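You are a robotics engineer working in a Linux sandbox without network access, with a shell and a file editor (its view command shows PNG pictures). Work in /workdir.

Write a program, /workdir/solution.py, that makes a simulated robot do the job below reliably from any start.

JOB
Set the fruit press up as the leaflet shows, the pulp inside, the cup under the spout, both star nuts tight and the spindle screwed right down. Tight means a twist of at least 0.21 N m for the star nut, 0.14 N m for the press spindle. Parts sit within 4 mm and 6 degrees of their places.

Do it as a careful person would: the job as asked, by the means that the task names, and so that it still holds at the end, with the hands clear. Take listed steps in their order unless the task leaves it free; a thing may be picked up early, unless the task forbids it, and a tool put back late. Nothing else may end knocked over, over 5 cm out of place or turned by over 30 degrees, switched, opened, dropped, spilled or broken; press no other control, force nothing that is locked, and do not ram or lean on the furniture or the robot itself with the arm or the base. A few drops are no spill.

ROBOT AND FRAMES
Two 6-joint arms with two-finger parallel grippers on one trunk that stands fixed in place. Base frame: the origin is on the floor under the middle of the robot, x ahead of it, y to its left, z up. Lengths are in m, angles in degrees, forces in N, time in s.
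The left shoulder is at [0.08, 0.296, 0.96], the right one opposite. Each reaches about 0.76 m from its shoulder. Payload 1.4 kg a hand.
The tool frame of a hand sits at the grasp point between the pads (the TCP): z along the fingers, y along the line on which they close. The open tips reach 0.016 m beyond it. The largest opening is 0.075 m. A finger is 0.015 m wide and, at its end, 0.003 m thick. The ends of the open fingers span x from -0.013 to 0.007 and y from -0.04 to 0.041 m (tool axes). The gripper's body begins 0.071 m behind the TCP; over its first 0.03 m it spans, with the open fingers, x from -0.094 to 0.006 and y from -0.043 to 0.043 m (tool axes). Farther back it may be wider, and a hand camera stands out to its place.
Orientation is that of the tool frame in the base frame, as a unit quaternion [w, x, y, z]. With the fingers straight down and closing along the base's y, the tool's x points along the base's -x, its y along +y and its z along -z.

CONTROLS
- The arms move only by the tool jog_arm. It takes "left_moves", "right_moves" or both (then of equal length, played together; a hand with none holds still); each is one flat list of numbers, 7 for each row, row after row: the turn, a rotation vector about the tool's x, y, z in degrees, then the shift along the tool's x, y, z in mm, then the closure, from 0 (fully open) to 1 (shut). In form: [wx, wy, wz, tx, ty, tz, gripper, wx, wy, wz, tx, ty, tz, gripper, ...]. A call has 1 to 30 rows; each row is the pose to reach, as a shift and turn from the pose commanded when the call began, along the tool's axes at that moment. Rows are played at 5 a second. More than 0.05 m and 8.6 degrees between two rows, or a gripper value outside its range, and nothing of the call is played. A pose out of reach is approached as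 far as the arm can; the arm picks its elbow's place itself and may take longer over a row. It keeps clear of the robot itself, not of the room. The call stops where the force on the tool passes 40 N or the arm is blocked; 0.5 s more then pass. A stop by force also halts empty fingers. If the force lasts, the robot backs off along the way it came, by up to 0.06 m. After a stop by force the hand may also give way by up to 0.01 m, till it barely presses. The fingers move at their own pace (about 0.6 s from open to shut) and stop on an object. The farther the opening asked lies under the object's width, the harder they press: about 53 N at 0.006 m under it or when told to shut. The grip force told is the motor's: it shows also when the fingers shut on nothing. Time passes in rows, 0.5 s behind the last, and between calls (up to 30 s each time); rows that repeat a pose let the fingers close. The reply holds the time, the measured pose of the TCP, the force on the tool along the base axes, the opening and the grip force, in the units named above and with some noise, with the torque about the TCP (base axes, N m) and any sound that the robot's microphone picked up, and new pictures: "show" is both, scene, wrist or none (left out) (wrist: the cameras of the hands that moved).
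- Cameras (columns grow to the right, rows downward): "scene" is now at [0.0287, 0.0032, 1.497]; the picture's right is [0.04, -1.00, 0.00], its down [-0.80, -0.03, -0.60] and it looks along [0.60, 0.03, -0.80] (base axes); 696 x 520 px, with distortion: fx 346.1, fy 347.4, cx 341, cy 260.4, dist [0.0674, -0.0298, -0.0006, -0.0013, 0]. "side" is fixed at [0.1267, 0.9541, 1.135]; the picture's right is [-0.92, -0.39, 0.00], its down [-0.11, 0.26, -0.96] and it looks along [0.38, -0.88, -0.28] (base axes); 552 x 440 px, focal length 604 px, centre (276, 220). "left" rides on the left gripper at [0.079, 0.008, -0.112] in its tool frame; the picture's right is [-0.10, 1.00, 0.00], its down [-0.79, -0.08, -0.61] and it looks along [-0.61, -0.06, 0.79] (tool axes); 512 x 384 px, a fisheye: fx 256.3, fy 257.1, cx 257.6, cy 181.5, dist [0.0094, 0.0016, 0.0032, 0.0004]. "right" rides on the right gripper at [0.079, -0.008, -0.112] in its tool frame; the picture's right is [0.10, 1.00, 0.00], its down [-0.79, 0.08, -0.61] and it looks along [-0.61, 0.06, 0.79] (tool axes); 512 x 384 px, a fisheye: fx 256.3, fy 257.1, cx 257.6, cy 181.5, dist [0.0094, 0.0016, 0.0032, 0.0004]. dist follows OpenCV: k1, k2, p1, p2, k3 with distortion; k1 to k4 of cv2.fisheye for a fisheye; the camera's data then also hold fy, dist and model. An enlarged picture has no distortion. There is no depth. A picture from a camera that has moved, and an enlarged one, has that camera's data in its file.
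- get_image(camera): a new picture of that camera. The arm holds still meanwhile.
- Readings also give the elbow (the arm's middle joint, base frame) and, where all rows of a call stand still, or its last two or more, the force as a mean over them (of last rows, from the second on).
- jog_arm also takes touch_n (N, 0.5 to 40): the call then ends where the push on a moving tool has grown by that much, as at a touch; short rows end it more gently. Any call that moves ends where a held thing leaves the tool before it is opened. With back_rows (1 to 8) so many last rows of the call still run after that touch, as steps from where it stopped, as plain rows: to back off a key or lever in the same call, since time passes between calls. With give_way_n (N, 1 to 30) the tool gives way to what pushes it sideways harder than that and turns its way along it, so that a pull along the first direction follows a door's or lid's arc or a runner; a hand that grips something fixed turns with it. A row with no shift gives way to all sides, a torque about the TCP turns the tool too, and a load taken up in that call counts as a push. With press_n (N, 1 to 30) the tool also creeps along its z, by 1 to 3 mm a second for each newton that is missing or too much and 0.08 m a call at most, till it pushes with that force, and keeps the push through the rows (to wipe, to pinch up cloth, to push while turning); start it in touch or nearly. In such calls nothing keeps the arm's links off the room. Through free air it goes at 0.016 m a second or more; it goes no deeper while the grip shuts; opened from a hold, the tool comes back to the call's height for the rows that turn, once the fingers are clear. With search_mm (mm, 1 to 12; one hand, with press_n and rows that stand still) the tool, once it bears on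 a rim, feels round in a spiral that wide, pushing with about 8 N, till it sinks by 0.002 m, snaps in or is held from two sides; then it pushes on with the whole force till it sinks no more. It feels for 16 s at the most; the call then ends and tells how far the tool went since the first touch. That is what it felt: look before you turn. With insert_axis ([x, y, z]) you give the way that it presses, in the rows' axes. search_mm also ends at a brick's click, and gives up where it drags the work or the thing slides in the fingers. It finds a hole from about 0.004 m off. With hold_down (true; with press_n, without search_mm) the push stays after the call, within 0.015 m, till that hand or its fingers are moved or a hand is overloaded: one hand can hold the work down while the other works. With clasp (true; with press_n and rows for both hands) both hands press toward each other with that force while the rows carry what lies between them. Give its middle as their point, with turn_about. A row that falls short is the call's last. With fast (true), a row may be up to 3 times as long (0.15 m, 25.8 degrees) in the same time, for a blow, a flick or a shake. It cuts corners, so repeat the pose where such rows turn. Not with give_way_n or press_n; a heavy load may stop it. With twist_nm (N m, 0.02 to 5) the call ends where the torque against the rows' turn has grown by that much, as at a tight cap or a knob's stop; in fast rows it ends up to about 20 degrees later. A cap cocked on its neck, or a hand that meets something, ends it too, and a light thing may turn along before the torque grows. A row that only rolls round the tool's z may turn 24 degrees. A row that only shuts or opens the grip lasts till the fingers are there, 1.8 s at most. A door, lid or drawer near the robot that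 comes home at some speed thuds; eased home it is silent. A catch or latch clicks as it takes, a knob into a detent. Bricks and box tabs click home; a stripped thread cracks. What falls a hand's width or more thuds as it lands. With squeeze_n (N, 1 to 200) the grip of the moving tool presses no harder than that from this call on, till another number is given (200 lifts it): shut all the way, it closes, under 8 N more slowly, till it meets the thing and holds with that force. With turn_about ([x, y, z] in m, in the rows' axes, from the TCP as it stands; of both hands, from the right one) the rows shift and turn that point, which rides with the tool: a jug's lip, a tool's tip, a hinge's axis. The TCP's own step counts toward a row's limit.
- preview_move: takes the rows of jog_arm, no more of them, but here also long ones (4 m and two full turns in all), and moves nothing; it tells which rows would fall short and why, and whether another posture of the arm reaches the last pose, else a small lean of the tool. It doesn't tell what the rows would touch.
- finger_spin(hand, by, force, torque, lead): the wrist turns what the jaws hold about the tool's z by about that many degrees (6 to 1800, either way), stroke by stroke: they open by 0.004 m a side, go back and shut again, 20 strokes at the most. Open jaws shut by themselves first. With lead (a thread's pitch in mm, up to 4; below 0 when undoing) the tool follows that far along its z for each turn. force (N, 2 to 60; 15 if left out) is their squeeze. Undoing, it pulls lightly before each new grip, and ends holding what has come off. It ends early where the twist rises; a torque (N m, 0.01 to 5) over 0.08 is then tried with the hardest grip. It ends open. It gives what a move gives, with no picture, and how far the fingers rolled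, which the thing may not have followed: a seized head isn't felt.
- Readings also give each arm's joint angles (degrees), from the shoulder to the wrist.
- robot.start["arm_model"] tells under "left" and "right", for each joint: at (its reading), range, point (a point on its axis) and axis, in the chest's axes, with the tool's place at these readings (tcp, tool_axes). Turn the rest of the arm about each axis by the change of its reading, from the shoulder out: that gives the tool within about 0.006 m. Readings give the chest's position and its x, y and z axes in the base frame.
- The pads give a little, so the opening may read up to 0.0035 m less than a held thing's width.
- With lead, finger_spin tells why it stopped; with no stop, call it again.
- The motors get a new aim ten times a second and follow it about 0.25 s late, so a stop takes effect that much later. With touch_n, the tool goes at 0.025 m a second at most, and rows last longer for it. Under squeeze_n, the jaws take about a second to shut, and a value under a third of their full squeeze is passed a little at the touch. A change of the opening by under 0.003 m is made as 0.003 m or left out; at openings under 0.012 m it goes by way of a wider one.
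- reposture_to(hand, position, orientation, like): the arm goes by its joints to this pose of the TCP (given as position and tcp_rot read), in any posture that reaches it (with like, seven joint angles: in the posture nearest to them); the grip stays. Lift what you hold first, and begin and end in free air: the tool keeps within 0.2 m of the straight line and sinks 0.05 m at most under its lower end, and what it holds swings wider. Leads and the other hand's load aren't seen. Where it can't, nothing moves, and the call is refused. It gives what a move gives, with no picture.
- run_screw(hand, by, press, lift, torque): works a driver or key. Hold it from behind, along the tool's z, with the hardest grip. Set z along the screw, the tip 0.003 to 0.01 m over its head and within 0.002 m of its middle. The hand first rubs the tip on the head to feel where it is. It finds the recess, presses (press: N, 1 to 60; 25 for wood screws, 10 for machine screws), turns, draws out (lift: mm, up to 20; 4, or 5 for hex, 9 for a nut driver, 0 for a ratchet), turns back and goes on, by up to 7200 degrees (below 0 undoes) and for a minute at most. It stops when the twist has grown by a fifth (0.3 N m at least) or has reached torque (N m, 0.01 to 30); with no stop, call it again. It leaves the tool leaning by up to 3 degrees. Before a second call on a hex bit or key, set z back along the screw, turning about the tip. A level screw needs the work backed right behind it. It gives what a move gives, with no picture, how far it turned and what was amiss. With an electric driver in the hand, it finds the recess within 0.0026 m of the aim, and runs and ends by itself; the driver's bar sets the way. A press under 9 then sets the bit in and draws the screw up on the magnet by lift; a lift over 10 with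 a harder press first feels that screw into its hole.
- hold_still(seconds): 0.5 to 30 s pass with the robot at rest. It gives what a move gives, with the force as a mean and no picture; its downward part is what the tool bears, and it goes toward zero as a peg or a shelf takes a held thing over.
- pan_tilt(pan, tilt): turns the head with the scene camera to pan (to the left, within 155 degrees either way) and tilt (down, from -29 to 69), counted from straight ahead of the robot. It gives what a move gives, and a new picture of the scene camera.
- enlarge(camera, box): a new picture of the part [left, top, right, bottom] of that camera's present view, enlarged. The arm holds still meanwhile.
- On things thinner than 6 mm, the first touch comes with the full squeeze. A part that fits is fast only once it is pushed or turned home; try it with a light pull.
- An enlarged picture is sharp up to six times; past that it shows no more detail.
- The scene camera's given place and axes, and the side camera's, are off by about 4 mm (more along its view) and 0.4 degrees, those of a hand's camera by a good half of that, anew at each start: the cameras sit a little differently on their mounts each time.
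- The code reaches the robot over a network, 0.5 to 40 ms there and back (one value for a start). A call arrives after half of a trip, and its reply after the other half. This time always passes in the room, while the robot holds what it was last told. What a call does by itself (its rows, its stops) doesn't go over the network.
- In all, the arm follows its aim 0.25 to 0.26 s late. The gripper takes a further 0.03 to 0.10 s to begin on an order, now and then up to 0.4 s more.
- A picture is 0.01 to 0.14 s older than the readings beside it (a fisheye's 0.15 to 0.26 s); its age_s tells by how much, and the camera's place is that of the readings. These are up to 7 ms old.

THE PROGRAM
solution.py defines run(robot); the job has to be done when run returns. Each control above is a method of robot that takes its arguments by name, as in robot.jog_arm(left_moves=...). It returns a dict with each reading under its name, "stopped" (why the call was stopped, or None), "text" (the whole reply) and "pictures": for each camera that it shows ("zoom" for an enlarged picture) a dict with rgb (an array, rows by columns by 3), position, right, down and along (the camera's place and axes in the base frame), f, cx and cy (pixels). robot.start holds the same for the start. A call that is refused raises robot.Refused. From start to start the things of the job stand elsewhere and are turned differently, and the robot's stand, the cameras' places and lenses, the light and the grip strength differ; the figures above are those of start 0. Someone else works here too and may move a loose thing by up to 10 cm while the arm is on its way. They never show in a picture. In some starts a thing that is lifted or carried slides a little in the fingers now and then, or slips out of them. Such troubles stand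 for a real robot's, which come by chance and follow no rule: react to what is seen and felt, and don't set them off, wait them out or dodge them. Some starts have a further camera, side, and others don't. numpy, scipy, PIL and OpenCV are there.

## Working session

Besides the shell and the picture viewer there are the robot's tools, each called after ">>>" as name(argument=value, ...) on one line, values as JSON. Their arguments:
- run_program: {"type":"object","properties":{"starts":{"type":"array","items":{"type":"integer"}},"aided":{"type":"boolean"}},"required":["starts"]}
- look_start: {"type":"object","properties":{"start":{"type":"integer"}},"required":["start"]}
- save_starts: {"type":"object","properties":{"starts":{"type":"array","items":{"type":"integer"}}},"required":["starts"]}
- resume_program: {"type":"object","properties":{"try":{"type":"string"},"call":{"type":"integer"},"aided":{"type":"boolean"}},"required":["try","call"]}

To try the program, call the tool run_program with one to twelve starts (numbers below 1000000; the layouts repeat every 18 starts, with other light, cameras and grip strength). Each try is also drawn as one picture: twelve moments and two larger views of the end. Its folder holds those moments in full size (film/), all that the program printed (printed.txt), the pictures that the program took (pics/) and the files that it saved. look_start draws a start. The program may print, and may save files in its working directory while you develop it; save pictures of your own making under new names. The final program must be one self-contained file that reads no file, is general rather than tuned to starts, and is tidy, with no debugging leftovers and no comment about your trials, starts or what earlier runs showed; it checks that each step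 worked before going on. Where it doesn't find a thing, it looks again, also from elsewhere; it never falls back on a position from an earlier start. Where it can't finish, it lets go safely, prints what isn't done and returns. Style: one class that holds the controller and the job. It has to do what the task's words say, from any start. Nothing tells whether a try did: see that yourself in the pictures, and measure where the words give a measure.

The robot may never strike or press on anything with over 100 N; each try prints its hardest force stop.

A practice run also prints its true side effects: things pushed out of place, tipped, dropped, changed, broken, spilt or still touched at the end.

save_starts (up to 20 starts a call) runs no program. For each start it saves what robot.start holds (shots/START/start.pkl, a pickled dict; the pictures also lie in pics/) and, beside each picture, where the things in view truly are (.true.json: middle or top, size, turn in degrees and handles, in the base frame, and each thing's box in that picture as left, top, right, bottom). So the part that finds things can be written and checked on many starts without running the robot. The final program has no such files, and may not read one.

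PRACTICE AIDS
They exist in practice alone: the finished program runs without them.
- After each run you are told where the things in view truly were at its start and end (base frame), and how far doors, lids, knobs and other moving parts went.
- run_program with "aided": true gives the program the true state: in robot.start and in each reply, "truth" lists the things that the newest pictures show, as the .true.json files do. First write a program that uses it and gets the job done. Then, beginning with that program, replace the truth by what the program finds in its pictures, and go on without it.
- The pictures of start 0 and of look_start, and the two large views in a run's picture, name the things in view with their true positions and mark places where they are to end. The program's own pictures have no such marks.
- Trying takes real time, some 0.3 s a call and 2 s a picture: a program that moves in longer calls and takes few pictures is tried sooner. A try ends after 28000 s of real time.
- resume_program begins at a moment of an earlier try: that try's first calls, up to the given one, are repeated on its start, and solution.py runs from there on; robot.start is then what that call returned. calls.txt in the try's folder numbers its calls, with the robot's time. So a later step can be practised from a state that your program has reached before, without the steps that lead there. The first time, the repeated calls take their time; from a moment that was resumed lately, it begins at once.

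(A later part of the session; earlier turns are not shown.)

```bash
cd /workdir && cat src/d_pictures.py src/e_arm.py
```

```text
# ---------------------------------------------------------------- pictures
# A picture is the robot's dict with one more entry: "frame", the camera's calibrated place.

GRID = 0.004


def camera_frame(pic):
    R = np.array([pic["right"], pic["down"], pic["along"]], float).T
    return frame(pic["position"], Rotation.from_matrix(R).as_matrix())


def pixels(pic, P):
    C = apply(inv(pic["frame"]), P)
    z = np.maximum(C[..., 2], 1e-3)
    x, y = C[..., 0] / z, C[..., 1] / z
    k = pic.get("dist")
    if k is not None and pic.get("model") == "fisheye":
        r = np.hypot(x, y) + 1e-9
        t = np.arctan(r)
        s = t * (1 + k[0] * t ** 2 + k[1] * t ** 4 + k[2] * t ** 6 + k[3] * t ** 8) / r
        x, y = x * s, y * s
    elif k is not None:
        q = np.minimum(x * x + y * y, 2.5)
        s = 1 + k[0] * q + k[1] * q * q + k[4] * q ** 3
        x, y = x * s + 2 * k[2] * x * y + k[3] * (q + 2 * x * x), y * s + k[2] * (q + 2 * y * y) + 2 * k[3] * x * y
    return np.stack([pic["cx"] + pic["f"] * x, pic["cy"] + pic.get("fy", pic["f"]) * y], -1)


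def in_picture(pic, U, margin=3):
    h, w = pic["rgb"].shape[:2]
    return (U[..., 0] > margin) & (U[..., 0] < w - margin) & (U[..., 1] > margin) & (U[..., 1] < h - margin)


def sample(image, U):
    U = U.astype(np.float32) - 0.5
    return cv2.remap(image, U[..., 0], U[..., 1], cv2.INTER_LINEAR, borderMode=cv2.BORDER_REPLICATE)


def smoothed(pic, sigma):
    if ("smooth", sigma) not in pic:
        pic["smooth", sigma] = cv2.GaussianBlur(pic["rgb"].astype(np.float32), (0, 0), sigma)
    return pic["smooth", sigma]


def colours(pic):
    """Each pixel's colour class, judged against the bare table around it (which is LIGHT)."""
    if "colours" not in pic:
        rgb = smoothed(pic, 0.7) + 4
        small = cv2.resize(rgb, None, fx=0.125, fy=0.125, interpolation=cv2.INTER_AREA)
        level = small.min(2)
        closed = cv2.morphologyEx(level, cv2.MORPH_CLOSE, np.ones((13, 13), np.uint8))
        bare = (level > 0.6 * small.max(2)) & (level > 0.9 * closed) & (level > 0.4 * np.percentile(level, 90))
        weight = bare.astype(np.float32)[..., None] + 1e-6
        sums = [cv2.GaussianBlur(a, (0, 0), 2.5) + 1e-3 * a.mean((0, 1)) for a in (small * weight, weight.repeat(3, 2))]
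        r, g, b = cv2.split(rgb / cv2.resize(sums[0] / sums[1], rgb.shape[1::-1]))
        warm = r > 1.3 * b
        pic["colours"] = np.select([r > 1.9 * g, warm & (g > 1.32 * b), warm, np.maximum(r, b) < 0.47, (r < 0.86) | (b > 1.1 * r)],
                                   [RED, WOOD, BROWN, DARK, GREY], LIGHT).astype(np.uint8)
    return pic["colours"]


def colours_at(pic, P):
    """The colour classes at the points P; ANY outside the picture."""
    U = pixels(pic, P)
    seen = in_picture(pic, U, 1)
    U = np.where(seen[..., None], U, 0).astype(int)
    return np.where(seen, colours(pic)[U[..., 1], U[..., 0]], ANY)


def colour_match(pic, model, T, offsets=np.zeros((1, 3))):
    """How well the model's colours fit the picture at T, for each of the offsets: 1 at best."""
    hits = [LIKENESS[colour, colours_at(pic, apply(T, P) + offsets[:, None])] for colour, P in model["inside"]]
    spills = LIKENESS[model["inside"][0][0], colours_at(pic, apply(T, model["outside"]) + offsets[:, None])]
    return np.hstack(hits).mean(1) - 0.5 * spills.mean(1)


def candidates(pic, model, rest, ground, others, count=5):
    """The frames where the model's colours fit best, for a thing that lies as rest does on one of the points ground."""
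    colour, anchor = model["inside"][0][0], apply(rest, model["inside"][0][1][0])
    ground = ground[LIKENESS[colour, colours_at(pic, ground + anchor[2] * UP)] > 0.45]
    ground = ground[unblocked(ground + anchor[2] * UP, pic["frame"][:3, 3], others)]
    period = model["period"] if lean(rest) < 1 else 360
    found = []
    for yaw in np.arange(0, period, 6 if model["radius"] > 0.1 else 10) if period else [0]:
        T = spun(2, yaw) @ frame(-anchor * [1, 1, 0]) @ rest
        score = colour_match(pic, model, T, ground)
        found += [(score[i], frame(ground[i]) @ T) for i in np.argsort(-score)[:12 if period else 400] if score[i] > 0.4]
    best = []
    for score, T in sorted(found, key=lambda f: -f[0]):
        if len(best) < count and all(norm(T[:3, 3] - B[:3, 3]) > 0.012 or norm(T[:3, 0] - B[:3, 0]) > 0.3 for B in best):
            best.append(T)
    return best


def unblocked(P, eye, blockers):
    """Which of the points P are hidden from eye by none of the blockers (solids, frame, skin)."""
    keep = np.ones(len(P), bool)
    for solids, B, skin in blockers:
        keep[keep] = ~hidden(solids, apply(inv(B), P[keep]), apply(inv(B), eye), skin)
    return keep


def seen_edges(pic, model, T, blockers=()):
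    eye = apply(inv(T), pic["frame"][:3, 3])
    E = edges_from(model, eye)
    view = unit(eye - E[:, :3])
    E = E[((view * E[:, 10:13]).sum(1) * (view * E[:, 13:16]).sum(1) <= 0) & (np.abs((view * E[:, 3:6]).sum(1)) < 0.97)]
    E = E[in_picture(pic, pixels(pic, apply(T, E[:, :3])))]
    return E[unblocked(apply(T, E[:, :3]), pic["frame"][:3, 3], [(model["solids"], T, 0.4 * MM), *blockers])]


def edge_geometry(pic, E, T):
    """Pixels, picture normals, and how far each edge moves along its normal for a nudge of T."""
    P = apply(T, E[:, :3])
    U = pixels(pic, P)
    G = np.stack([(pixels(pic, P + 1e-5 * e) - U) * 1e5 for e in np.eye(3)], -1)
    t = unit(np.einsum("nij,nj->ni", G, E[:, 3:6] @ T[:3, :3].T))
    n = np.c_[-t[:, 1], t[:, 0]]
    n *= np.where(np.einsum("ni,nij,nj->n", n, G, E[:, 6:9] @ T[:3, :3].T) < 0, -1.0, 1.0)[:, None]
    G = np.einsum("ni,nij->nj", n, G)
    return U, n, np.c_[G, np.cross(P - T[:3, 3], G)]


def find_edges(pic, E, U, n, reach):
    """Offset of the likeliest edge within reach pixels along each normal, and its strength (0 where there is none)."""
    stride = 1.0 if reach < 9 else 2.0 if reach < 24 else 3.0
    s = np.arange(-math.ceil(reach / stride) - 2, math.ceil(reach / stride) + 3) * stride
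    image, t = smoothed(pic, 0.7 * stride), np.c_[-n[:, 1], n[:, 0]]
    V = sum(sample(image, (U + t * w * stride)[:, None] + n[:, None] * s[None, :, None]) for w in (-1.5, 0, 1.5)) / 3
    dV = (V[:, 2:] - V[:, :-2]) / (V[:, 1:-1].max(2, keepdims=True) + 40)
    tint = E[:, 9].astype(int)
    g = np.einsum("nsc,nc->ns", dV, TINTS[tint])
    g[tint == ANY] = 0.58 * np.linalg.norm(dV[tint == ANY], axis=2)
    a, b, c, s = g[:, :-2], g[:, 1:-1], g[:, 2:], s[2:-2]
    merit = np.where((b >= a) & (b > c) & (b > 0.025), np.sqrt(b.clip(0, 0.35)) * np.exp(-0.8 * (s / reach) ** 2), 0)
    i, k = np.arange(len(E)), merit.argmax(1)
    a, b, c, found = a[i, k], b[i, k], c[i, k], merit[i, k] > 0
    return np.where(found, s[k] + stride * 0.5 * (a - c) / np.minimum(a - 2 * b + c, -1e-9), 0), np.where(found, b, 0)


def fit_edges(pic, model, prior, covariance, blockers=(), start=None, reach=0.008):
    """Fits the model's edges to the picture, from start and searching reach metres wide at first.

    Gives the frame, the share of the edges that were met there, and the information that they hold on its nudge.
    """
    T = prior if start is None else start
    scale = pic["f"] / norm(T[:3, 3] - pic["frame"][:3, 3])
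    finest = max(2.0, 0.0006 * scale)
    stiffness = np.linalg.inv(covariance)
    for step, width in enumerate([*np.geomspace(max(min(reach * scale, 45), finest), finest, 7), finest]):
        if step % 2 == 0:
            E = seen_edges(pic, model, T, blockers)
        if len(E) < 12:
            return prior, 0.0, np.zeros((6, 6))
        U, n, J = edge_geometry(pic, E, T)
        d, strength = find_edges(pic, E, U, n, width)
        x, pull = np.zeros(6), stiffness @ gap_to(prior, T)
        for _ in range(4):
            w = np.sqrt(strength.clip(0, 0.2) / 0.2) / (1 + ((d - J @ x) / (0.3 * width)) ** 2) / (0.5 * width) ** 2
            H = J.T @ (J * w[:, None])
            x = np.linalg.solve(H + stiffness, J.T @ (w * d) - pull)
        T = nudged(T, x)
    return T, float(np.mean((np.abs(d - J @ x) < 0.6 * finest) & (strength > 0))), H


def patches_on(pic, height, classes, least):
    """A level grid of points, and the outlines (in grid steps) of the patches of these colours at least so wide on it."""
    X, Y = np.meshgrid(np.arange(0.16, 1.1, GRID), np.arange(-0.9, 0.9, GRID), indexing="ij")
    P = np.stack([X, Y, np.full(X.shape, height)], -1)
    size = round(least / GRID)
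    mask = cv2.morphologyEx(np.isin(colours_at(pic, P), classes).astype(np.uint8), cv2.MORPH_OPEN, np.ones((size, size), np.uint8))
    return P, cv2.findContours(mask, cv2.RETR_EXTERNAL, cv2.CHAIN_APPROX_SIMPLE)[0]


def table_top(pic, height):
    """A grid of points on the table: within the common outline of the large bare patches in the picture."""
    P, patches = patches_on(pic, height, [LIGHT], 0.036)
    large = [c for c in patches if cv2.contourArea(c) * GRID ** 2 > 0.06]
    inside = np.ones(P.shape[:2], np.uint8)
    if large:
        inside = cv2.dilate(cv2.fillConvexPoly(0 * inside, cv2.convexHull(np.vstack(large)), 1), np.ones((7, 7), np.uint8))
    return P[inside > 0]


def leaflet_shape(pic, base, blockers):
    """The standing leaflet as an obstacle: the room over the reddish drawings that show beyond the base."""
    P, patches = patches_on(pic, base[2, 3], [RED, BROWN], 0.008)
    spots = [P[c[:, 0, 1], c[:, 0, 0]] for c in patches if cv2.contourArea(c) * GRID ** 2 < 0.01]
    spots = [s for s in spots if s[:, 0].min() > base[0, 3] + 0.15 and np.abs(s[:, 1] - base[1, 3]).max() < 0.4
             and unblocked(s.mean(0)[None], pic["frame"][:3, 3], blockers)[0]]
    if len(spots) < 3:
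        return shape(radius=2000)
    grown = (np.vstack(spots)[:, None] + around(0.04, 0))[..., :2].reshape(-1, 2) / MM
    corners = cv2.boxPoints(cv2.minAreaRect(grown.astype(np.float32)))
    return shape(solids=[prism(sorted(corners, key=lambda c: heading(c - corners.mean(0))), 0, 300)], radius=2000)


def find_thing(pic, model, rests, ground, others, blockers):
    """Searches the picture for a thing that lies in one of the ways rests; gives (score, frame), the best first."""
    found = []
    for rest in rests:
        for guess in candidates(pic, model, rest, ground, others):
            T, share, _ = fit_edges(pic, model, guess, doubt((6, 6, 0.5), (0.3, 0.3, 6)), blockers, reach=0.006)
            found.append((share + colour_match(pic, model, T)[0], T))
    return sorted(found, key=lambda f: -f[0])


# ---------------------------------------------------------------- arm geometry

HANDS = ("left", "right")
SIDE = {"left": 1, "right": -1}
UPPER_ARM, FOREARM, WRIST = 0.264, math.hypot(0.245, 0.06), 0.074
FOREARM_KINK = math.atan2(0.06, 0.245)
TCP_FROM_WRIST = np.array([0.044, 0.0, 0.1663])
TOOL_AXES = np.array([[0.0, 0, 1], [0, 1, 0], [-1, 0, 0]])
JOINT_LOW = np.radians([-148, -88, 22, -88, -88, -118])
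JOINT_HIGH = np.radians([148, 118, 175, 88, 88, 118])
JOINT_STIFFNESS = np.array([80.0, 80, 80, 10, 10, 10])
JOINT_FRICTION = np.radians([0.28, 1.15, 0.95, 0.75, 0.75, 0.58])
JOINT_SCATTER = np.radians([0.08, 0.2, 0.25, 0.2, 0.13, 0.13])


def chain(shoulder, q):
    """Tool frames for joint angles q (..., 6), with a point on each joint's axis and its direction."""
    q = np.asarray(q, float)
    R1 = turns(2, q[..., 0])
    fore = q[..., 1] + q[..., 2] - math.pi / 2
    R4 = R1 @ turns(1, fore + q[..., 3])
    R5 = R4 @ turns(2, q[..., 4])
    p2 = shoulder + 0.02 * R1[..., 0]
    p3 = p2 + UPPER_ARM * (R1 @ turns(1, q[..., 1]))[..., 2]
    p4 = p3 + FOREARM * (R1 @ turns(1, fore - FOREARM_KINK))[..., 0]
    p5 = p4 + WRIST * R4[..., 0]
    T = np.zeros(q.shape[:-1] + (4, 4))
    T[..., :3, :3] = R5 @ turns(0, q[..., 5]) @ TOOL_AXES
    T[..., :3, 3] = p5 + T[..., :3, :3] @ TCP_FROM_WRIST
    T[..., 3, 3] = 1
    points = np.stack([p2 * 0 + shoulder, p2, p3, p4, p5, p5], -2)
    return T, points, np.stack([R1[..., 2], R1[..., 1], R1[..., 1], R1[..., 1], R4[..., 2], R5[..., 0]], -2)


def joints_for(shoulder, T):
    """Joint angles that bring the tool to the frames T (..., 4, 4); a frame out of reach straightens the elbow."""
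    w = T[..., :3, 3] - T[..., :3, :3] @ TCP_FROM_WRIST - shoulder
    q1 = np.arctan2(w[..., 1], w[..., 0])
    M = turns(2, -q1) @ T[..., :3, :3] @ TOOL_AXES.T
    pitch = np.arctan2(-M[..., 2, 0], M[..., 0, 0])
    r = np.hypot(w[..., 0], w[..., 1]) - 0.02 - WRIST * np.cos(pitch)
    z = w[..., 2] + WRIST * np.sin(pitch)
    bend = np.arccos(np.clip((r * r + z * z - UPPER_ARM ** 2 - FOREARM ** 2) / (2 * UPPER_ARM * FOREARM), -1, 1))
    q2 = np.arctan2(r, z) - np.arctan2(FOREARM * np.sin(bend), UPPER_ARM + FOREARM * np.cos(bend))
    q3 = bend + FOREARM_KINK
    q4 = (pitch - q2 - q3 + 1.5 * math.pi) % (2 * math.pi) - math.pi
    return np.stack([q1, q2, q3, q4, np.arcsin(M[..., 1, 0].clip(-1, 1)), np.arctan2(-M[..., 1, 2], M[..., 1, 1])], -1)


def joint_room(q):
    """Degrees left to the nearest joint limit."""
    return np.degrees(np.minimum(q - JOINT_LOW, JOINT_HIGH - q).min(-1))


def hand_frame(p, yaw, tilt=0.0):
    """The tool at p with level jaws, its fingers tilted from straight down toward the heading yaw."""
    return frame(p) @ spun(2, yaw) @ spun(1, 180 - tilt)


def jacobian(shoulder, q, point):
    """How a point that rides with the tool is nudged by each joint."""
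    _, P, axes = chain(shoulder, q)
    return np.vstack([np.cross(axes, point - P).T, axes.T])


# ---------------------------------------------------------------- the gripper (tool frame, mm)

FULL_OPENING = 75.0
# Along a finger: z, the x of its two edges, its thickness.
FINGER = np.array([[16, -8, 4, 3], [8, -13, 6, 5], [0, -17, 6, 7.5], [-20, -30, 6, 15], [-40, -46, 6, 23], [-58, -70, 6, 27], [-71, -94, 6, 27]])


@functools.lru_cache(maxsize=None)
def hand_spheres(side, opening):
    """Spheres (x, y, z, radius) in metres that cover the hand; those away from the fingertips include a margin."""
    out = []
    for z in (16, 12, 8, 4, 0, -5, -10, -16, -23, -31, -40, -49, -58, -66):
        x0, x1, thickness = (np.interp(-z, -FINGER[:, 0], FINGER[:, k]) for k in (1, 2, 3))
        r = min(thickness / 2, 7.0)
        for x in np.linspace(x0 + r, x1 - r, math.ceil((x1 - x0) / (1.2 * r + 2))):
            out += [(x, s * (opening / 2 + y), z, r + max(0, -z - 30) / 12) for s in (1, -1) for y in {r, thickness - r}]
    out += [(x, y, -81, 16) for x in np.linspace(-83, -5, 6) for y in np.linspace(-32, 32, 5)]
    out += [(-44, 0, z, 36) for z in (-115, -140, -165)] + [(-80, 0, -112, 20)]
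    out += [(x, 8 * side, -122, 11) for x in range(0, 80, 12)] + [(86, 8 * side, -121, 19)]
    return np.array(out) * MM


def hand_solids(opening):
    """The fingers and the gripper's body, as they hide things from a camera."""
    solids = [prism(oblong(-94, 6, -70, 70), -190, -62)]
    for s, (near, far) in itertools.product((1, -1), ((0, 2), (2, 4), (4, 6))):
        (z0, x0, _, t0), (z1, x1, _, t1) = FINGER[near], FINGER[far]
        back, outer = unit([z1 - z0, 0, x0 - x1]), unit([0, s * (z0 - z1), t1 - t0])
        planes = [[0, 0, 1, z0], [0, 0, -1, -z1], [1, 0, 0, 6], [0, -s, 0, -opening / 2], [*back, back @ [x0, 0, z0]],
                  [*outer, outer @ [0, s * (opening / 2 + t0), z0]]]
        solids.append(("hull", np.array(planes) * [1, 1, 1, MM]))
    return solids


def arm_spheres(shoulder, Q, spheres):
    """For each posture in Q the centres of the hand's spheres, the wrist's and the forearm's, and their radii."""
    T, P, axes = chain(shoulder, Q)
    links = [P[:, 4] + 0.07 * axes[:, 4], P[:, 4] + 0.035 * axes[:, 4], (P[:, 3] + P[:, 4]) / 2]
    links += [P[:, 3] + t * (P[:, 2] - P[:, 3]) for t in (0, 0.2, 0.4)]
    centres = np.einsum("qij,nj->qni", T[:, :3, :3], spheres[:, :3]) + T[:, None, :3, 3]
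    return np.concatenate([centres, np.stack(links, 1)], 1), np.r_[spheres[:, 3], np.full(len(links), 0.05)]
```

```bash
cd /workdir && cat src/f_core.py src/g_see.py
```

```text
# ---------------------------------------------------------------- the controller and the job

# What is calibrated. For each arm: its joints' zero errors, their backlash, its camera's mount, and what error is
# left in the present posture. Then the scene camera's mount and the place of the base.
ZERO, LASH, MOUNT, DRIFT = ({h: np.arange(6) + 6 * k + 24 * i for i, h in enumerate(HANDS)} for k in range(4))
MOUNT["scene"], BASE = np.arange(48, 54), np.arange(54, 60)
DRIFT_SPREAD = spread(0.35, 0.06)
PARK = {h: np.radians([60 * SIDE[h], -15, 110, 80, 0, 0]) for h in HANDS}
PLATFORM = prism(oblong(-400, 160, -440, 440), 0, 850)
NO_GAP = 0.03


class FruitPress:
    """A step that cannot be done raises RuntimeError."""

    def __init__(self, robot):
        self.robot = robot
        self.random = np.random.default_rng(0)
        chest = np.array(robot.start["chest position"])
        self.shoulder = {h: chest + [0.06, 0.3 * SIDE[h], 0] for h in HANDS}
        arm = np.r_[np.radians([1.2, 1.2, 1.2, 2.5, 2.5, 4, 0.12, 0.08, 0.06, 0.06, 0.08, 0.1]), spread(2.5, 0.3), DRIFT_SPREAD]
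        self.cal = np.zeros(60)
        self.cal_doubt = np.diag(np.r_[arm, arm, spread((4, 4, 6), 0.4), spread((50, 50, 6), (0.03, 0.03, 10))] ** 2)
        self.calibrated = set()
        self.read, self.q = {}, {}
        self.lash_side = {h: np.zeros(6) for h in HANDS}
        self.note(robot.start)
        self.aim = dict(self.q)
        self.lag = {h: np.stack([np.radians([0, -0.25, -0.15, 0, 0, 0]), JOINT_FRICTION], 1) for h in HANDS}
        self.lag_doubt = {h: np.tile(np.diag(np.radians([0.2, 0.25]) ** 2), (6, 1, 1)) for h in HANDS}
        self.opening = {h: FULL_OPENING for h in HANDS}
        self.lens = {c: dict(robot.start["pictures"][c]) for c in (*HANDS, "scene")}
        self.camera_place = {h: apply(inv(self.read[h]), self.lens[h]["position"]) for h in HANDS}
        for c in self.lens:
            self.locate_camera(c, self.lens[c])
        self.place = {}
        self.shapes = dict(SHAPES)
        self.table = 0.74
        self.ground = None
        self.held = None
        self.seated = {}
        self.racked = {}

    # ------------------------------------------------------------ readings and calibration

    def note(self, reply):
        self.last, self.fresh = reply, True
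        for h in HANDS:
            self.read[h] = frame(reply[h + "_position"], Rotation.from_quat(np.roll(reply[h + "_tcp_rot"], -1)).as_matrix())
            self.follow(h, joints_for(self.shoulder[h], self.read[h]))
        return reply

    def follow(self, h, q):
        """Notes that the motors have gone on to q: backlash is taken up and the error left over fades."""
        step, self.q[h] = q - self.q.get(h, q), q
        self.lash_side[h] = np.clip(self.lash_side[h] + step / math.radians(0.15), -1, 1)
        keep = math.exp(-max(0.0, math.degrees(norm(step)) - 0.3) / 25)
        self.cal[DRIFT[h]] *= keep
        self.cal_doubt[DRIFT[h]] *= keep
        self.cal_doubt[:, DRIFT[h]] *= keep
        self.cal_doubt[DRIFT[h], DRIFT[h]] += (1 - keep ** 2) * DRIFT_SPREAD ** 2

    def joints(self, h):
        """Where the joints truly are."""
        return self.q[h] + self.cal[ZERO[h]] - self.cal[LASH[h]] * self.lash_side[h]

    def tool(self, h):
        return nudged(chain(self.shoulder[h], self.joints(h))[0], self.cal[DRIFT[h]])

    def joints_at(self, h, T):
        return joints_for(self.shoulder[h], np.asarray(T))

    def room_in_joints(self, h, Q):
        return np.minimum(joint_room(Q - self.cal[ZERO[h]]), np.degrees(Q[..., 2] - JOINT_LOW[2]))

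    def gap(self, h):
        return self.last[h + "_finger_gap"] / MM

    def locate_camera(self, camera, pic):
        """Notes what is needed to place a picture's camera under any calibration."""
        pic["camera"], pic["given"] = camera, camera_frame(pic)
        if camera in HANDS:
            pic["given"] = frame(self.camera_place[camera], self.read[camera][:3, :3].T @ pic["given"][:3, :3])
            pic["q"], pic["lash_side"] = self.q[camera], self.lash_side[camera]
        pic["frame"] = self.camera_at(pic, self.cal)
        return pic

    def camera_at(self, pic, cal):
        h = pic["camera"]
        if h == "scene":
            A = np.kron(np.eye(2), self.lens[h]["given"][:3, :3])
            return nudged(pic["given"], A @ cal[MOUNT[h]])
        T = chain(self.shoulder[h], pic["q"] + cal[ZERO[h]] - cal[LASH[h]] * pic["lash_side"])[0]
        return nudged(T, cal[DRIFT[h]]) @ nudged(pic["given"], cal[MOUNT[h]])

    def apparent_base(self, pic, cal):
        """Where the base would seem to be in the picture if cal were the truth, and how that changes with cal."""
        def seems(x):
            return pic["frame"] @ inv(self.camera_at(pic, x)) @ nudged(self.place["base"], x[BASE])

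        h, T, J = pic["camera"], seems(cal), np.zeros((6, len(cal)))
        for i in np.r_[MOUNT[h], BASE, (*ZERO[h], *LASH[h], *DRIFT[h]) if h in HANDS else ()].astype(int):
            J[:, i] = gap_to(T, seems(cal + 1e-5 * (np.arange(len(cal)) == i))) * 1e5
        return T, J

    def sight_base(self, pic, least=0.5):
        """Measures the base in the picture and improves the calibration by it. Tells whether it was seen."""
        expected, J = self.apparent_base(pic, self.cal)
        S = J @ self.cal_doubt @ J.T
        width = float(np.sqrt(np.trace(S[:3, :3])))
        blockers, fits = self.blockers(pic, "base"), []
        for k in range(1 if width < 0.003 else 30):
            start = nudged(expected, self.random.multivariate_normal(np.zeros(6), S) * (k > 0))
            fits.append(fit_edges(pic, SHAPES["base"], expected, 4 * S + doubt(0.7, 0.15), blockers, start, min(0.02, 0.002 + 2 * width)))
            if fits[-1][1] > 0.7:
                break
        seen, share, H = max(fits, key=lambda f: f[1])
        if share < least:
            return False
        noise = np.linalg.inv(0.08 * H + np.linalg.inv(doubt(30, 10))) + doubt((0.2, 0.2, 0.5), 0.1, pic["frame"])
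        cal = self.cal
        for _ in range(3 if width > 0.003 else 1):
            expected, J = self.apparent_base(pic, cal) if cal is not self.cal else (expected, J)
            K = self.cal_doubt @ J.T @ np.linalg.inv(J @ self.cal_doubt @ J.T + noise)
            cal = self.cal + K @ (gap_to(expected, seen) + J @ (cal - self.cal))
        self.cal_doubt = self.cal_doubt - K @ J @ self.cal_doubt
        self.cal_doubt = (self.cal_doubt + self.cal_doubt.T) / 2
        self.put_base(nudged(self.place["base"], cal[BASE]))
        self.cal, self.cal[BASE] = cal, 0
        pic["frame"] = self.camera_at(pic, self.cal)
        return True

    def put_base(self, T):
        """Notes the base's place, with all that sits on it; the table's height goes by it."""
        for name in self.place:
            self.place[name] = frame((T[2, 3] - self.table) * UP) @ self.place[name]
        self.place["base"], self.table = T, T[2, 3]
        self.place.update({name: T @ seat for name, seat in self.seated.items()})

    # ------------------------------------------------------------ moving

    def friction(self, h, q):
        """How far each joint trails its aim; the shoulder's friction grows with the reach."""
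        reach = UPPER_ARM * math.sin(q[1]) + FOREARM * math.sin(q[1] + q[2] - FOREARM_KINK)
        return self.lag[h][:, 1] + np.radians([0, 1.7 * (reach - 0.36), 0, 0, 0, 0])

    def sag(self, h, q, force, point):
        """How much farther the joints must be aimed to exert this force at a point (in the tool's frame)."""
        J = jacobian(self.shoulder[h], q, apply(chain(self.shoulder[h], q)[0], point))
        return J[:3].T @ force / JOINT_STIFFNESS

    def play(self, h, path, rest=0, press=0.0, free=True, **options):
        """Takes the arm along a path of joint angles, aiming beyond it by what friction and load hold it back.

        rest rows are added at the end, press newtons push downward there, and free tells that nothing is touched.
        """
        q, way, side, aims = self.joints(h), np.zeros(6), self.lash_side[h], []
        for k, goal in enumerate(path):
            way = np.clip(way + (goal - q) / math.radians(0.08), -1, 1)
            side = np.clip(side + (goal - q) / math.radians(0.15), -1, 1)
            q = goal
            lift = (self.held["weight"] if self.held and self.held["hand"] == h else 0.0) - press * (k + 1) / len(path)
            point = self.held["grip"][:3, 3] if self.held else np.zeros(3)
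            aims.append(goal - self.cal[ZERO[h]] + self.cal[LASH[h]] * side + self.lag[h][:, 0] + self.friction(h, goal) * way
                        + (self.sag(h, goal, lift * UP, point) if lift else 0))
        done = self.send(h, aims + aims[-1:] * rest, path, **options)
        if done and free and rest >= 2:
            self.learn_lag(h, way, path[-1] - self.joints(h))
        return done

    def send(self, h, aims, path=(), **options):
        """Plays the aims as rows, with more rows where a step is too long. Tells whether it got to their end."""
        rows = [(self.aim[h], chain(self.shoulder[h], self.aim[h])[0])]
        for aim in aims:
            start, step = rows[-1][0], gap_to(rows[-1][1], chain(self.shoulder[h], aim)[0])
            n = max(1, math.ceil(norm(step[:3]) / 0.047), math.ceil(math.degrees(norm(step[3:])) / 8.2))
            rows += [(q, chain(self.shoulder[h], q)[0]) for q in np.linspace(start, aim, n + 1)[1:]]
        for q in path[2:-3]:
            self.follow(h, q - self.cal[ZERO[h]])
        for first in range(1, len(rows), 30):
            chunk, origin = rows[first:first + 30], inv(rows[first - 1][1])
            moves = [np.r_[np.degrees(rotvec(origin @ T)), (origin @ T)[:3, 3] / MM, 1 - self.opening[h] / FULL_OPENING] for _, T in chunk]
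            reply = self.robot.jog_arm(**{h + "_moves": np.ravel(moves).tolist()}, **options)
            if reply["stopped"] or first + 30 >= len(rows):
                self.note(reply)
            self.aim[h] = self.q[h] if reply["stopped"] else chunk[-1][0]
            if reply["stopped"]:
                return False
        return True

    def learn_lag(self, h, way, miss):
        """Improves each moved joint's bias and friction by how far it fell short."""
        for j in np.flatnonzero((np.abs(way) > 0.99) & (np.abs(miss) < math.radians(2.5))):
            P, row = self.lag_doubt[h][j] + np.diag(np.radians([0.07, 0.04]) ** 2), np.array([1, way[j]])
            K = P @ row / (row @ P @ row + JOINT_SCATTER[j] ** 2)
            self.lag[h][j] += K * miss[j]
            self.lag_doubt[h][j] = P - np.outer(K, row @ P)

    def line_to(self, h, T, step=12.0):
        """Joint angles along the straight way of the tool to T, about step millimetres apart and easing off at the end."""
        start, drift = chain(self.shoulder[h], self.joints(h))[0], self.cal[DRIFT[h]]
        way = gap_to(start, nudged(T, -drift))
        n = max(2, math.ceil(1.3 * max(norm(way[:3]) / MM / step, math.degrees(norm(way[3:])) / 6)))
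        return self.joints_at(h, [nudged(start, way * math.sin(math.pi / 2 * k / n)) for k in range(1, n + 1)])

    def glide(self, h, T, step=12.0, rest=3, **options):
        path = self.line_to(h, T, step)
        if self.room_in_joints(h, path).min() < min(0.0, self.room_in_joints(h, self.joints(h))) - 1:
            raise RuntimeError("a straight move is out of reach")
        return self.play(h, path, rest, **options)

    def settle(self, h, goal, tolerance, point=np.eye(4), tries=5):
        """Brings a frame that rides with the tool to goal, moving only those joints that are worth their scatter."""
        for _ in range(tries):
            q, now = self.joints(h), self.tool(h) @ point
            error = gap_to(now, goal) / tolerance
            if norm(error[:2]) < 1 and np.abs(error).max() < 1:
                return True
            J, choices = jacobian(self.shoulder[h], q, now[:3, 3]) / tolerance[:, None], []
            for moved in map(np.array, itertools.product((0, 1), repeat=6)):
                A = J * moved
                step = np.linalg.solve(A.T @ A + 50 * np.eye(6), A.T @ error)
                step *= np.abs(step) > math.radians(0.08)
                choices.append((np.sum((error - J @ step) ** 2) + np.sum((J * JOINT_SCATTER * (step != 0)) ** 2), step))
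            step = min(choices, key=lambda c: c[0])[1]
            if not step.any():
                break
            self.play(h, [q + step / 2, q + step], 3)
        return np.abs(gap_to(self.tool(h) @ point, goal) / tolerance).max() < 2

    def set_opening(self, h, opening, **options):
        self.opening[h] = opening
        self.send(h, [self.aim[h]] * 2, **options)

    # ------------------------------------------------------------ keeping clear

    def shape_of(self, name):
        return self.shapes[kind_of(name)]

    def surroundings(self, h):
        """The robot's own stand and its other, parked arm, as solids."""
        y = -SIDE[h]
        return [PLATFORM, prism(oblong(-200, 90, -110, 110), 0, 1600), tube(75, 850, 1050, at=(60, 300 * SIDE[h])),
                tube(110, 850, 1330, at=(80, 340 * y)), tube(90, 985, 1330, at=(150, 465 * y))]

    def clearance(self, h, Q, opening, skip=(), carried=None):
        """For each posture in Q the least distance of hand, wrist and carried part (name, grip) from anything else."""
        spheres = hand_spheres(SIDE[h], round(opening))
        own = len(spheres)
        if carried:
            edges = self.shape_of(carried[0])["edges"][::3, :3]
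            spheres = np.vstack([spheres, np.c_[apply(carried[1], edges), np.zeros(len(edges))]])
            skip = (*skip, carried[0])
        centres, radii = arm_spheres(self.shoulder[h], np.atleast_2d(Q), spheres)
        P = centres.reshape(-1, 3)
        d = np.minimum(P[:, 2] - self.table, np.minimum(P[:, 1] - self.ground[:, 1].min(), 0.1))
        near = (P[:, 0] < 0.32) & (np.tile(np.arange(len(radii)), len(centres)) < len(radii) - 2)
        d[near] = np.minimum(d[near], distance(self.surroundings(h), P[near]))
        low = np.flatnonzero(P[:, 2] < self.table + 0.36)
        for name, T in self.place.items():
            if name not in skip:
                model = self.shape_of(name)
                near = low[((P[low] - T[:3, 3]) ** 2).sum(1) < (model["radius"] + 0.06) ** 2]
                d[near] = np.minimum(d[near], distance(model["solids"], apply(inv(T), P[near])))
        d = d.reshape(len(centres), -1) - radii
        return np.minimum(np.delete(d, np.s_[own:len(spheres)], 1).min(1), d[:, own:len(spheres)].min(1, initial=NO_GAP))

    def carried(self, h):
        return (self.held["name"], self.held["grip"]) if self.held and self.held["hand"] == h else None

    def joint_path(self, h, stops):
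        """Joint angles through the stops, in rows as long as they may be, gentle at both ends."""
        fine = np.vstack([np.linspace(a, b, 20, endpoint=False) for a, b in zip(stops, stops[1:])] + [stops[-1]])
        T = chain(self.shoulder[h], fine)[0]
        turn = np.linalg.norm(np.diff(T[:, :3, :3], axis=0), axis=(1, 2)) / math.sqrt(2)
        along = np.r_[0, np.cumsum(np.maximum(np.linalg.norm(np.diff(T[:, :3, 3], axis=0), axis=1) / 0.04, turn / math.radians(7)) + 1e-9)]
        speed = np.minimum(1.0, np.minimum(np.arange(1, math.ceil(along[-1]) + 4), np.arange(math.ceil(along[-1]) + 3, 0, -1)) / 3.5)
        at = np.cumsum(speed) / speed.sum() * along[-1]
        return np.stack([np.interp(at, along, fine[:, j]) for j in range(6)], 1)

    def route(self, h, goal):
        """A clear path from the present posture to goal, over higher postures where the direct one is not."""
        start = self.joints(h)
        margin = 0.02 if h in self.calibrated else 0.029
        opening = max(self.gap(h), self.opening[h])
        ends = self.clearance(h, [start, goal], opening, carried=self.carried(h))
        lifts = np.radians([[-10, 0, 0], [-10, 10, -15], [-20, 20, -10], [0, -8, -10]])
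        options = [[]] + [[(t, size * lift) for t in at] for size in (0.5, 1, 2) for at in ([0.5], [0.05, 0.95]) for lift in lifts]
        options += [[(t, self.random.normal([-0.25, 0, -0.2], 0.25)) for t in np.sort(self.random.random(2))] for _ in range(150)]
        best = (-np.inf, None)
        for vias in options:
            stops = [start + t * (goal - start) + np.r_[0, lift, 0, 0] for t, lift in vias]
            path = self.joint_path(h, [start, *[q.clip(JOINT_LOW + 0.12, JOINT_HIGH - 0.12) for q in stops], goal])
            fine = np.vstack([path, (path[1:] + path[:-1]) / 2])
            p, ends_at = chain(self.shoulder[h], fine)[0][:, :3, 3], chain(self.shoulder[h], [start, goal])[0][:, :3, 3]
            need = np.minimum(margin, (ends[:, None] - 0.002 + 0.15 * np.linalg.norm(p - ends_at[:, None], axis=2)).min(0))
            slack = (self.clearance(h, fine, opening, carried=self.carried(h)) - need).min()
            if slack >= 0:
                return path
            best = max(best, (slack, path), key=lambda b: b[0])
        if best[0] < -0.008:
            raise RuntimeError("there is no clear way for the arm")
        return best[1]

    def go(self, h, goal, rest=4):
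        """Takes the arm to the posture goal, after parking the other one."""
        other = HANDS[h == "left"]
        if goal is not PARK[h]:
            self.park(other)
        for _ in range(3):
            if self.play(h, self.route(h, goal), rest):
                return
        raise RuntimeError("the arm is blocked")

    def park(self, h):
        if np.abs(self.joints(h) - PARK[h]).max() > math.radians(10):
            self.go(h, PARK[h], 0)

    # ------------------------------------------------------------ seeing

    def picture(self, camera, P=None):
        """A new picture of the camera, enlarged on the points P if there are any."""
        lens = self.lens[camera]
        if camera in HANDS and not self.fresh:
            self.note(self.robot.hold_still(seconds=0.5))
        self.fresh = False
        if P is None:
            return self.locate_camera(camera, dict(self.robot.get_image(camera=camera)["pictures"][camera]))
        now = dict(lens, q=self.q.get(camera), lash_side=self.lash_side.get(camera))
        U, size = pixels(dict(lens, frame=self.camera_at(now, self.cal)), P), np.array(lens["rgb"].shape[1::-1])
        low, high = U.min(0).clip(0, size), U.max(0).clip(0, size)
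        box = np.clip(max(high - low) + 16, 100, 300) * np.array([1, 0.75])
        corner = np.clip((low + high - box) / 2, 0, size - box)
        reply = self.robot.enlarge(camera=camera, box=[int(v) for v in (*corner, *(corner + box))])
        return self.locate_camera(camera, dict(reply["pictures"]["zoom"]))

    def bounds(self, name, T=None, margin=0.0):
        """Points that span a thing, with a margin."""
        P = self.shape_of(name)["edges"][:, :3]
        return apply(self.place[name] if T is None else T, P + margin * unit(P - P.mean(0)))

    def blockers(self, pic, *names):
        """What may hide the things named in a picture."""
        out = [(self.shape_of(n)["solids"], T, -0.5 * MM) for n, T in self.place.items() if n not in names and n != "leaflet"]
        if pic["camera"] in HANDS:
            h = pic["camera"]
            out.append((hand_solids(self.gap(h)), self.tool(h), -1.5 * MM))
            if self.carried(h) and self.held["name"] not in names:
                out.append((self.shape_of(self.held["name"])["solids"], self.tool(h) @ self.held["grip"], -2 * MM))
        return out

    def viewpoints(self, h, point, reach=(0.26, 0.36), skip=()):
        """Clear postures from which the hand's camera has the point in view, at a distance within reach."""
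        n, yaw = 400, heading(point - self.shoulder[h])
        frames = []
        for turn, tilt, roll, angle, d in self.random.uniform((-110, -10, -20, 14, reach[0]), (110, 45, 20, 24, reach[1]), (n, 5)):
            sight = self.camera_place[h] + d * spun(1, -angle)[:3, 2]
            frames.append(hand_frame(point, yaw + turn, tilt) @ spun(0, roll) @ frame(-sight))
        Q, frames = self.joints_at(h, frames), np.array(frames)
        good = np.flatnonzero(self.room_in_joints(h, Q) > 8)
        good = good[self.clearance(h, Q[good], FULL_OPENING, carried=self.carried(h)) >= 0.029] if len(good) else good
        blockers = [(self.shape_of(name)["solids"], T, -5 * MM) for name, T in self.place.items() if name not in skip]
        return Q[[i for i in good if not skip or unblocked(point[None], apply(frames[i], self.camera_place[h]), blockers)[0]]]

    def calibrate(self, h):
        """Looks at the base from postures that differ as much as they can."""
        if h in self.calibrated:
            return
        self.park(HANDS[h == "left"])
        middle = apply(self.place["base"], [0.02, 0, 0.05])
        Q = self.viewpoints(h, middle)
        weights = np.array([3, 1.5, 1, 1.5, 1.5, 0.6])
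        visited, seen = [], 0
        for _ in range(10):
            if seen == 6 or not len(Q):
                break
            apart = [np.linalg.norm((Q - q) * weights, axis=1) for q in visited]
            visited.append(Q[np.argmax(np.min(apart, 0)) if visited else np.argmin(np.abs(Q - Q.mean(0)).sum(1))])
            self.go(h, visited[-1], 5)
            seen += self.sight_base(self.picture(h, middle + around(0.125, 0)), 0.6)
        if seen < 3:
            raise RuntimeError(f"the {h} hand's camera does not find the base")
        self.calibrated.add(h)

    def rests(self, name):
        """The ways in which a thing may lie on the table."""
        return [lying_spindle()] if name == "spindle" else [np.eye(4)]

    def search(self, pic, name, near=None, least=1.2):
        """Searches a picture for a thing, on the free table or within 0.14 m of the point near, and notes its place."""
        ground = self.ground * [1, 1, 0] + self.table * UP
        if near is not None:
            ground = ground[np.linalg.norm((ground - near)[:, :2], axis=1) < 0.14]
        model = rack_shape(self.racked.values()) if name == "rack" else self.shape_of(name)
        parts = (name, *(self.racked if name == "rack" else ()))
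        others = [(self.shape_of(n)["solids"], T, 0.0) for n, T in self.place.items() if n not in parts]
        found = find_thing(pic, model, self.rests(name), ground, others, self.blockers(pic, *parts))
        if not found or found[0][0] < least:
            return False
        self.put(name, found[0][1])
        return True

    def put(self, name, T):
        """Notes a thing's place, with what it holds."""
        if name == "base":
            self.put_base(T)
        self.place[name] = T
        if name == "rack":
            self.place.update({stave: T @ RACK_POCKETS[k] for stave, k in self.racked.items()})

    def overview(self, pan=0.0, tilt=56.0):
        reply = self.note(self.robot.pan_tilt(pan=pan, tilt=tilt))
        self.lens["scene"] = dict(reply["pictures"]["scene"], given=camera_frame(reply["pictures"]["scene"]))
        return self.locate_camera("scene", self.lens["scene"])

    def survey(self):
        """Parks the arms and finds the things from the head."""
        for h in HANDS:
            self.play(h, self.joint_path(h, [self.joints(h), np.r_[self.joints(h)[0], PARK[h][1:]], PARK[h]]))
        pic = self.overview()
        self.ground = table_top(pic, self.table)
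        if not self.search(pic, "base") or not self.sight_base(self.picture("scene", self.bounds("base"))):
            raise RuntimeError("the press base is not to be seen")
        pic["frame"] = self.camera_at(pic, self.cal)
        self.racked = {f"stave{k}": k for k in range(10)}
        for name in ("rack", "beam", "plate", "hoop", "strainer", "parcel", "block", "cup"):
            self.search(pic, name)
        self.shapes["leaflet"] = leaflet_shape(pic, self.place["base"], self.blockers(pic))
        self.place["leaflet"] = flat(0, 0, self.table)
        for name in ("nut0", "nut1", "spindle"):
            self.search(pic, name)
```

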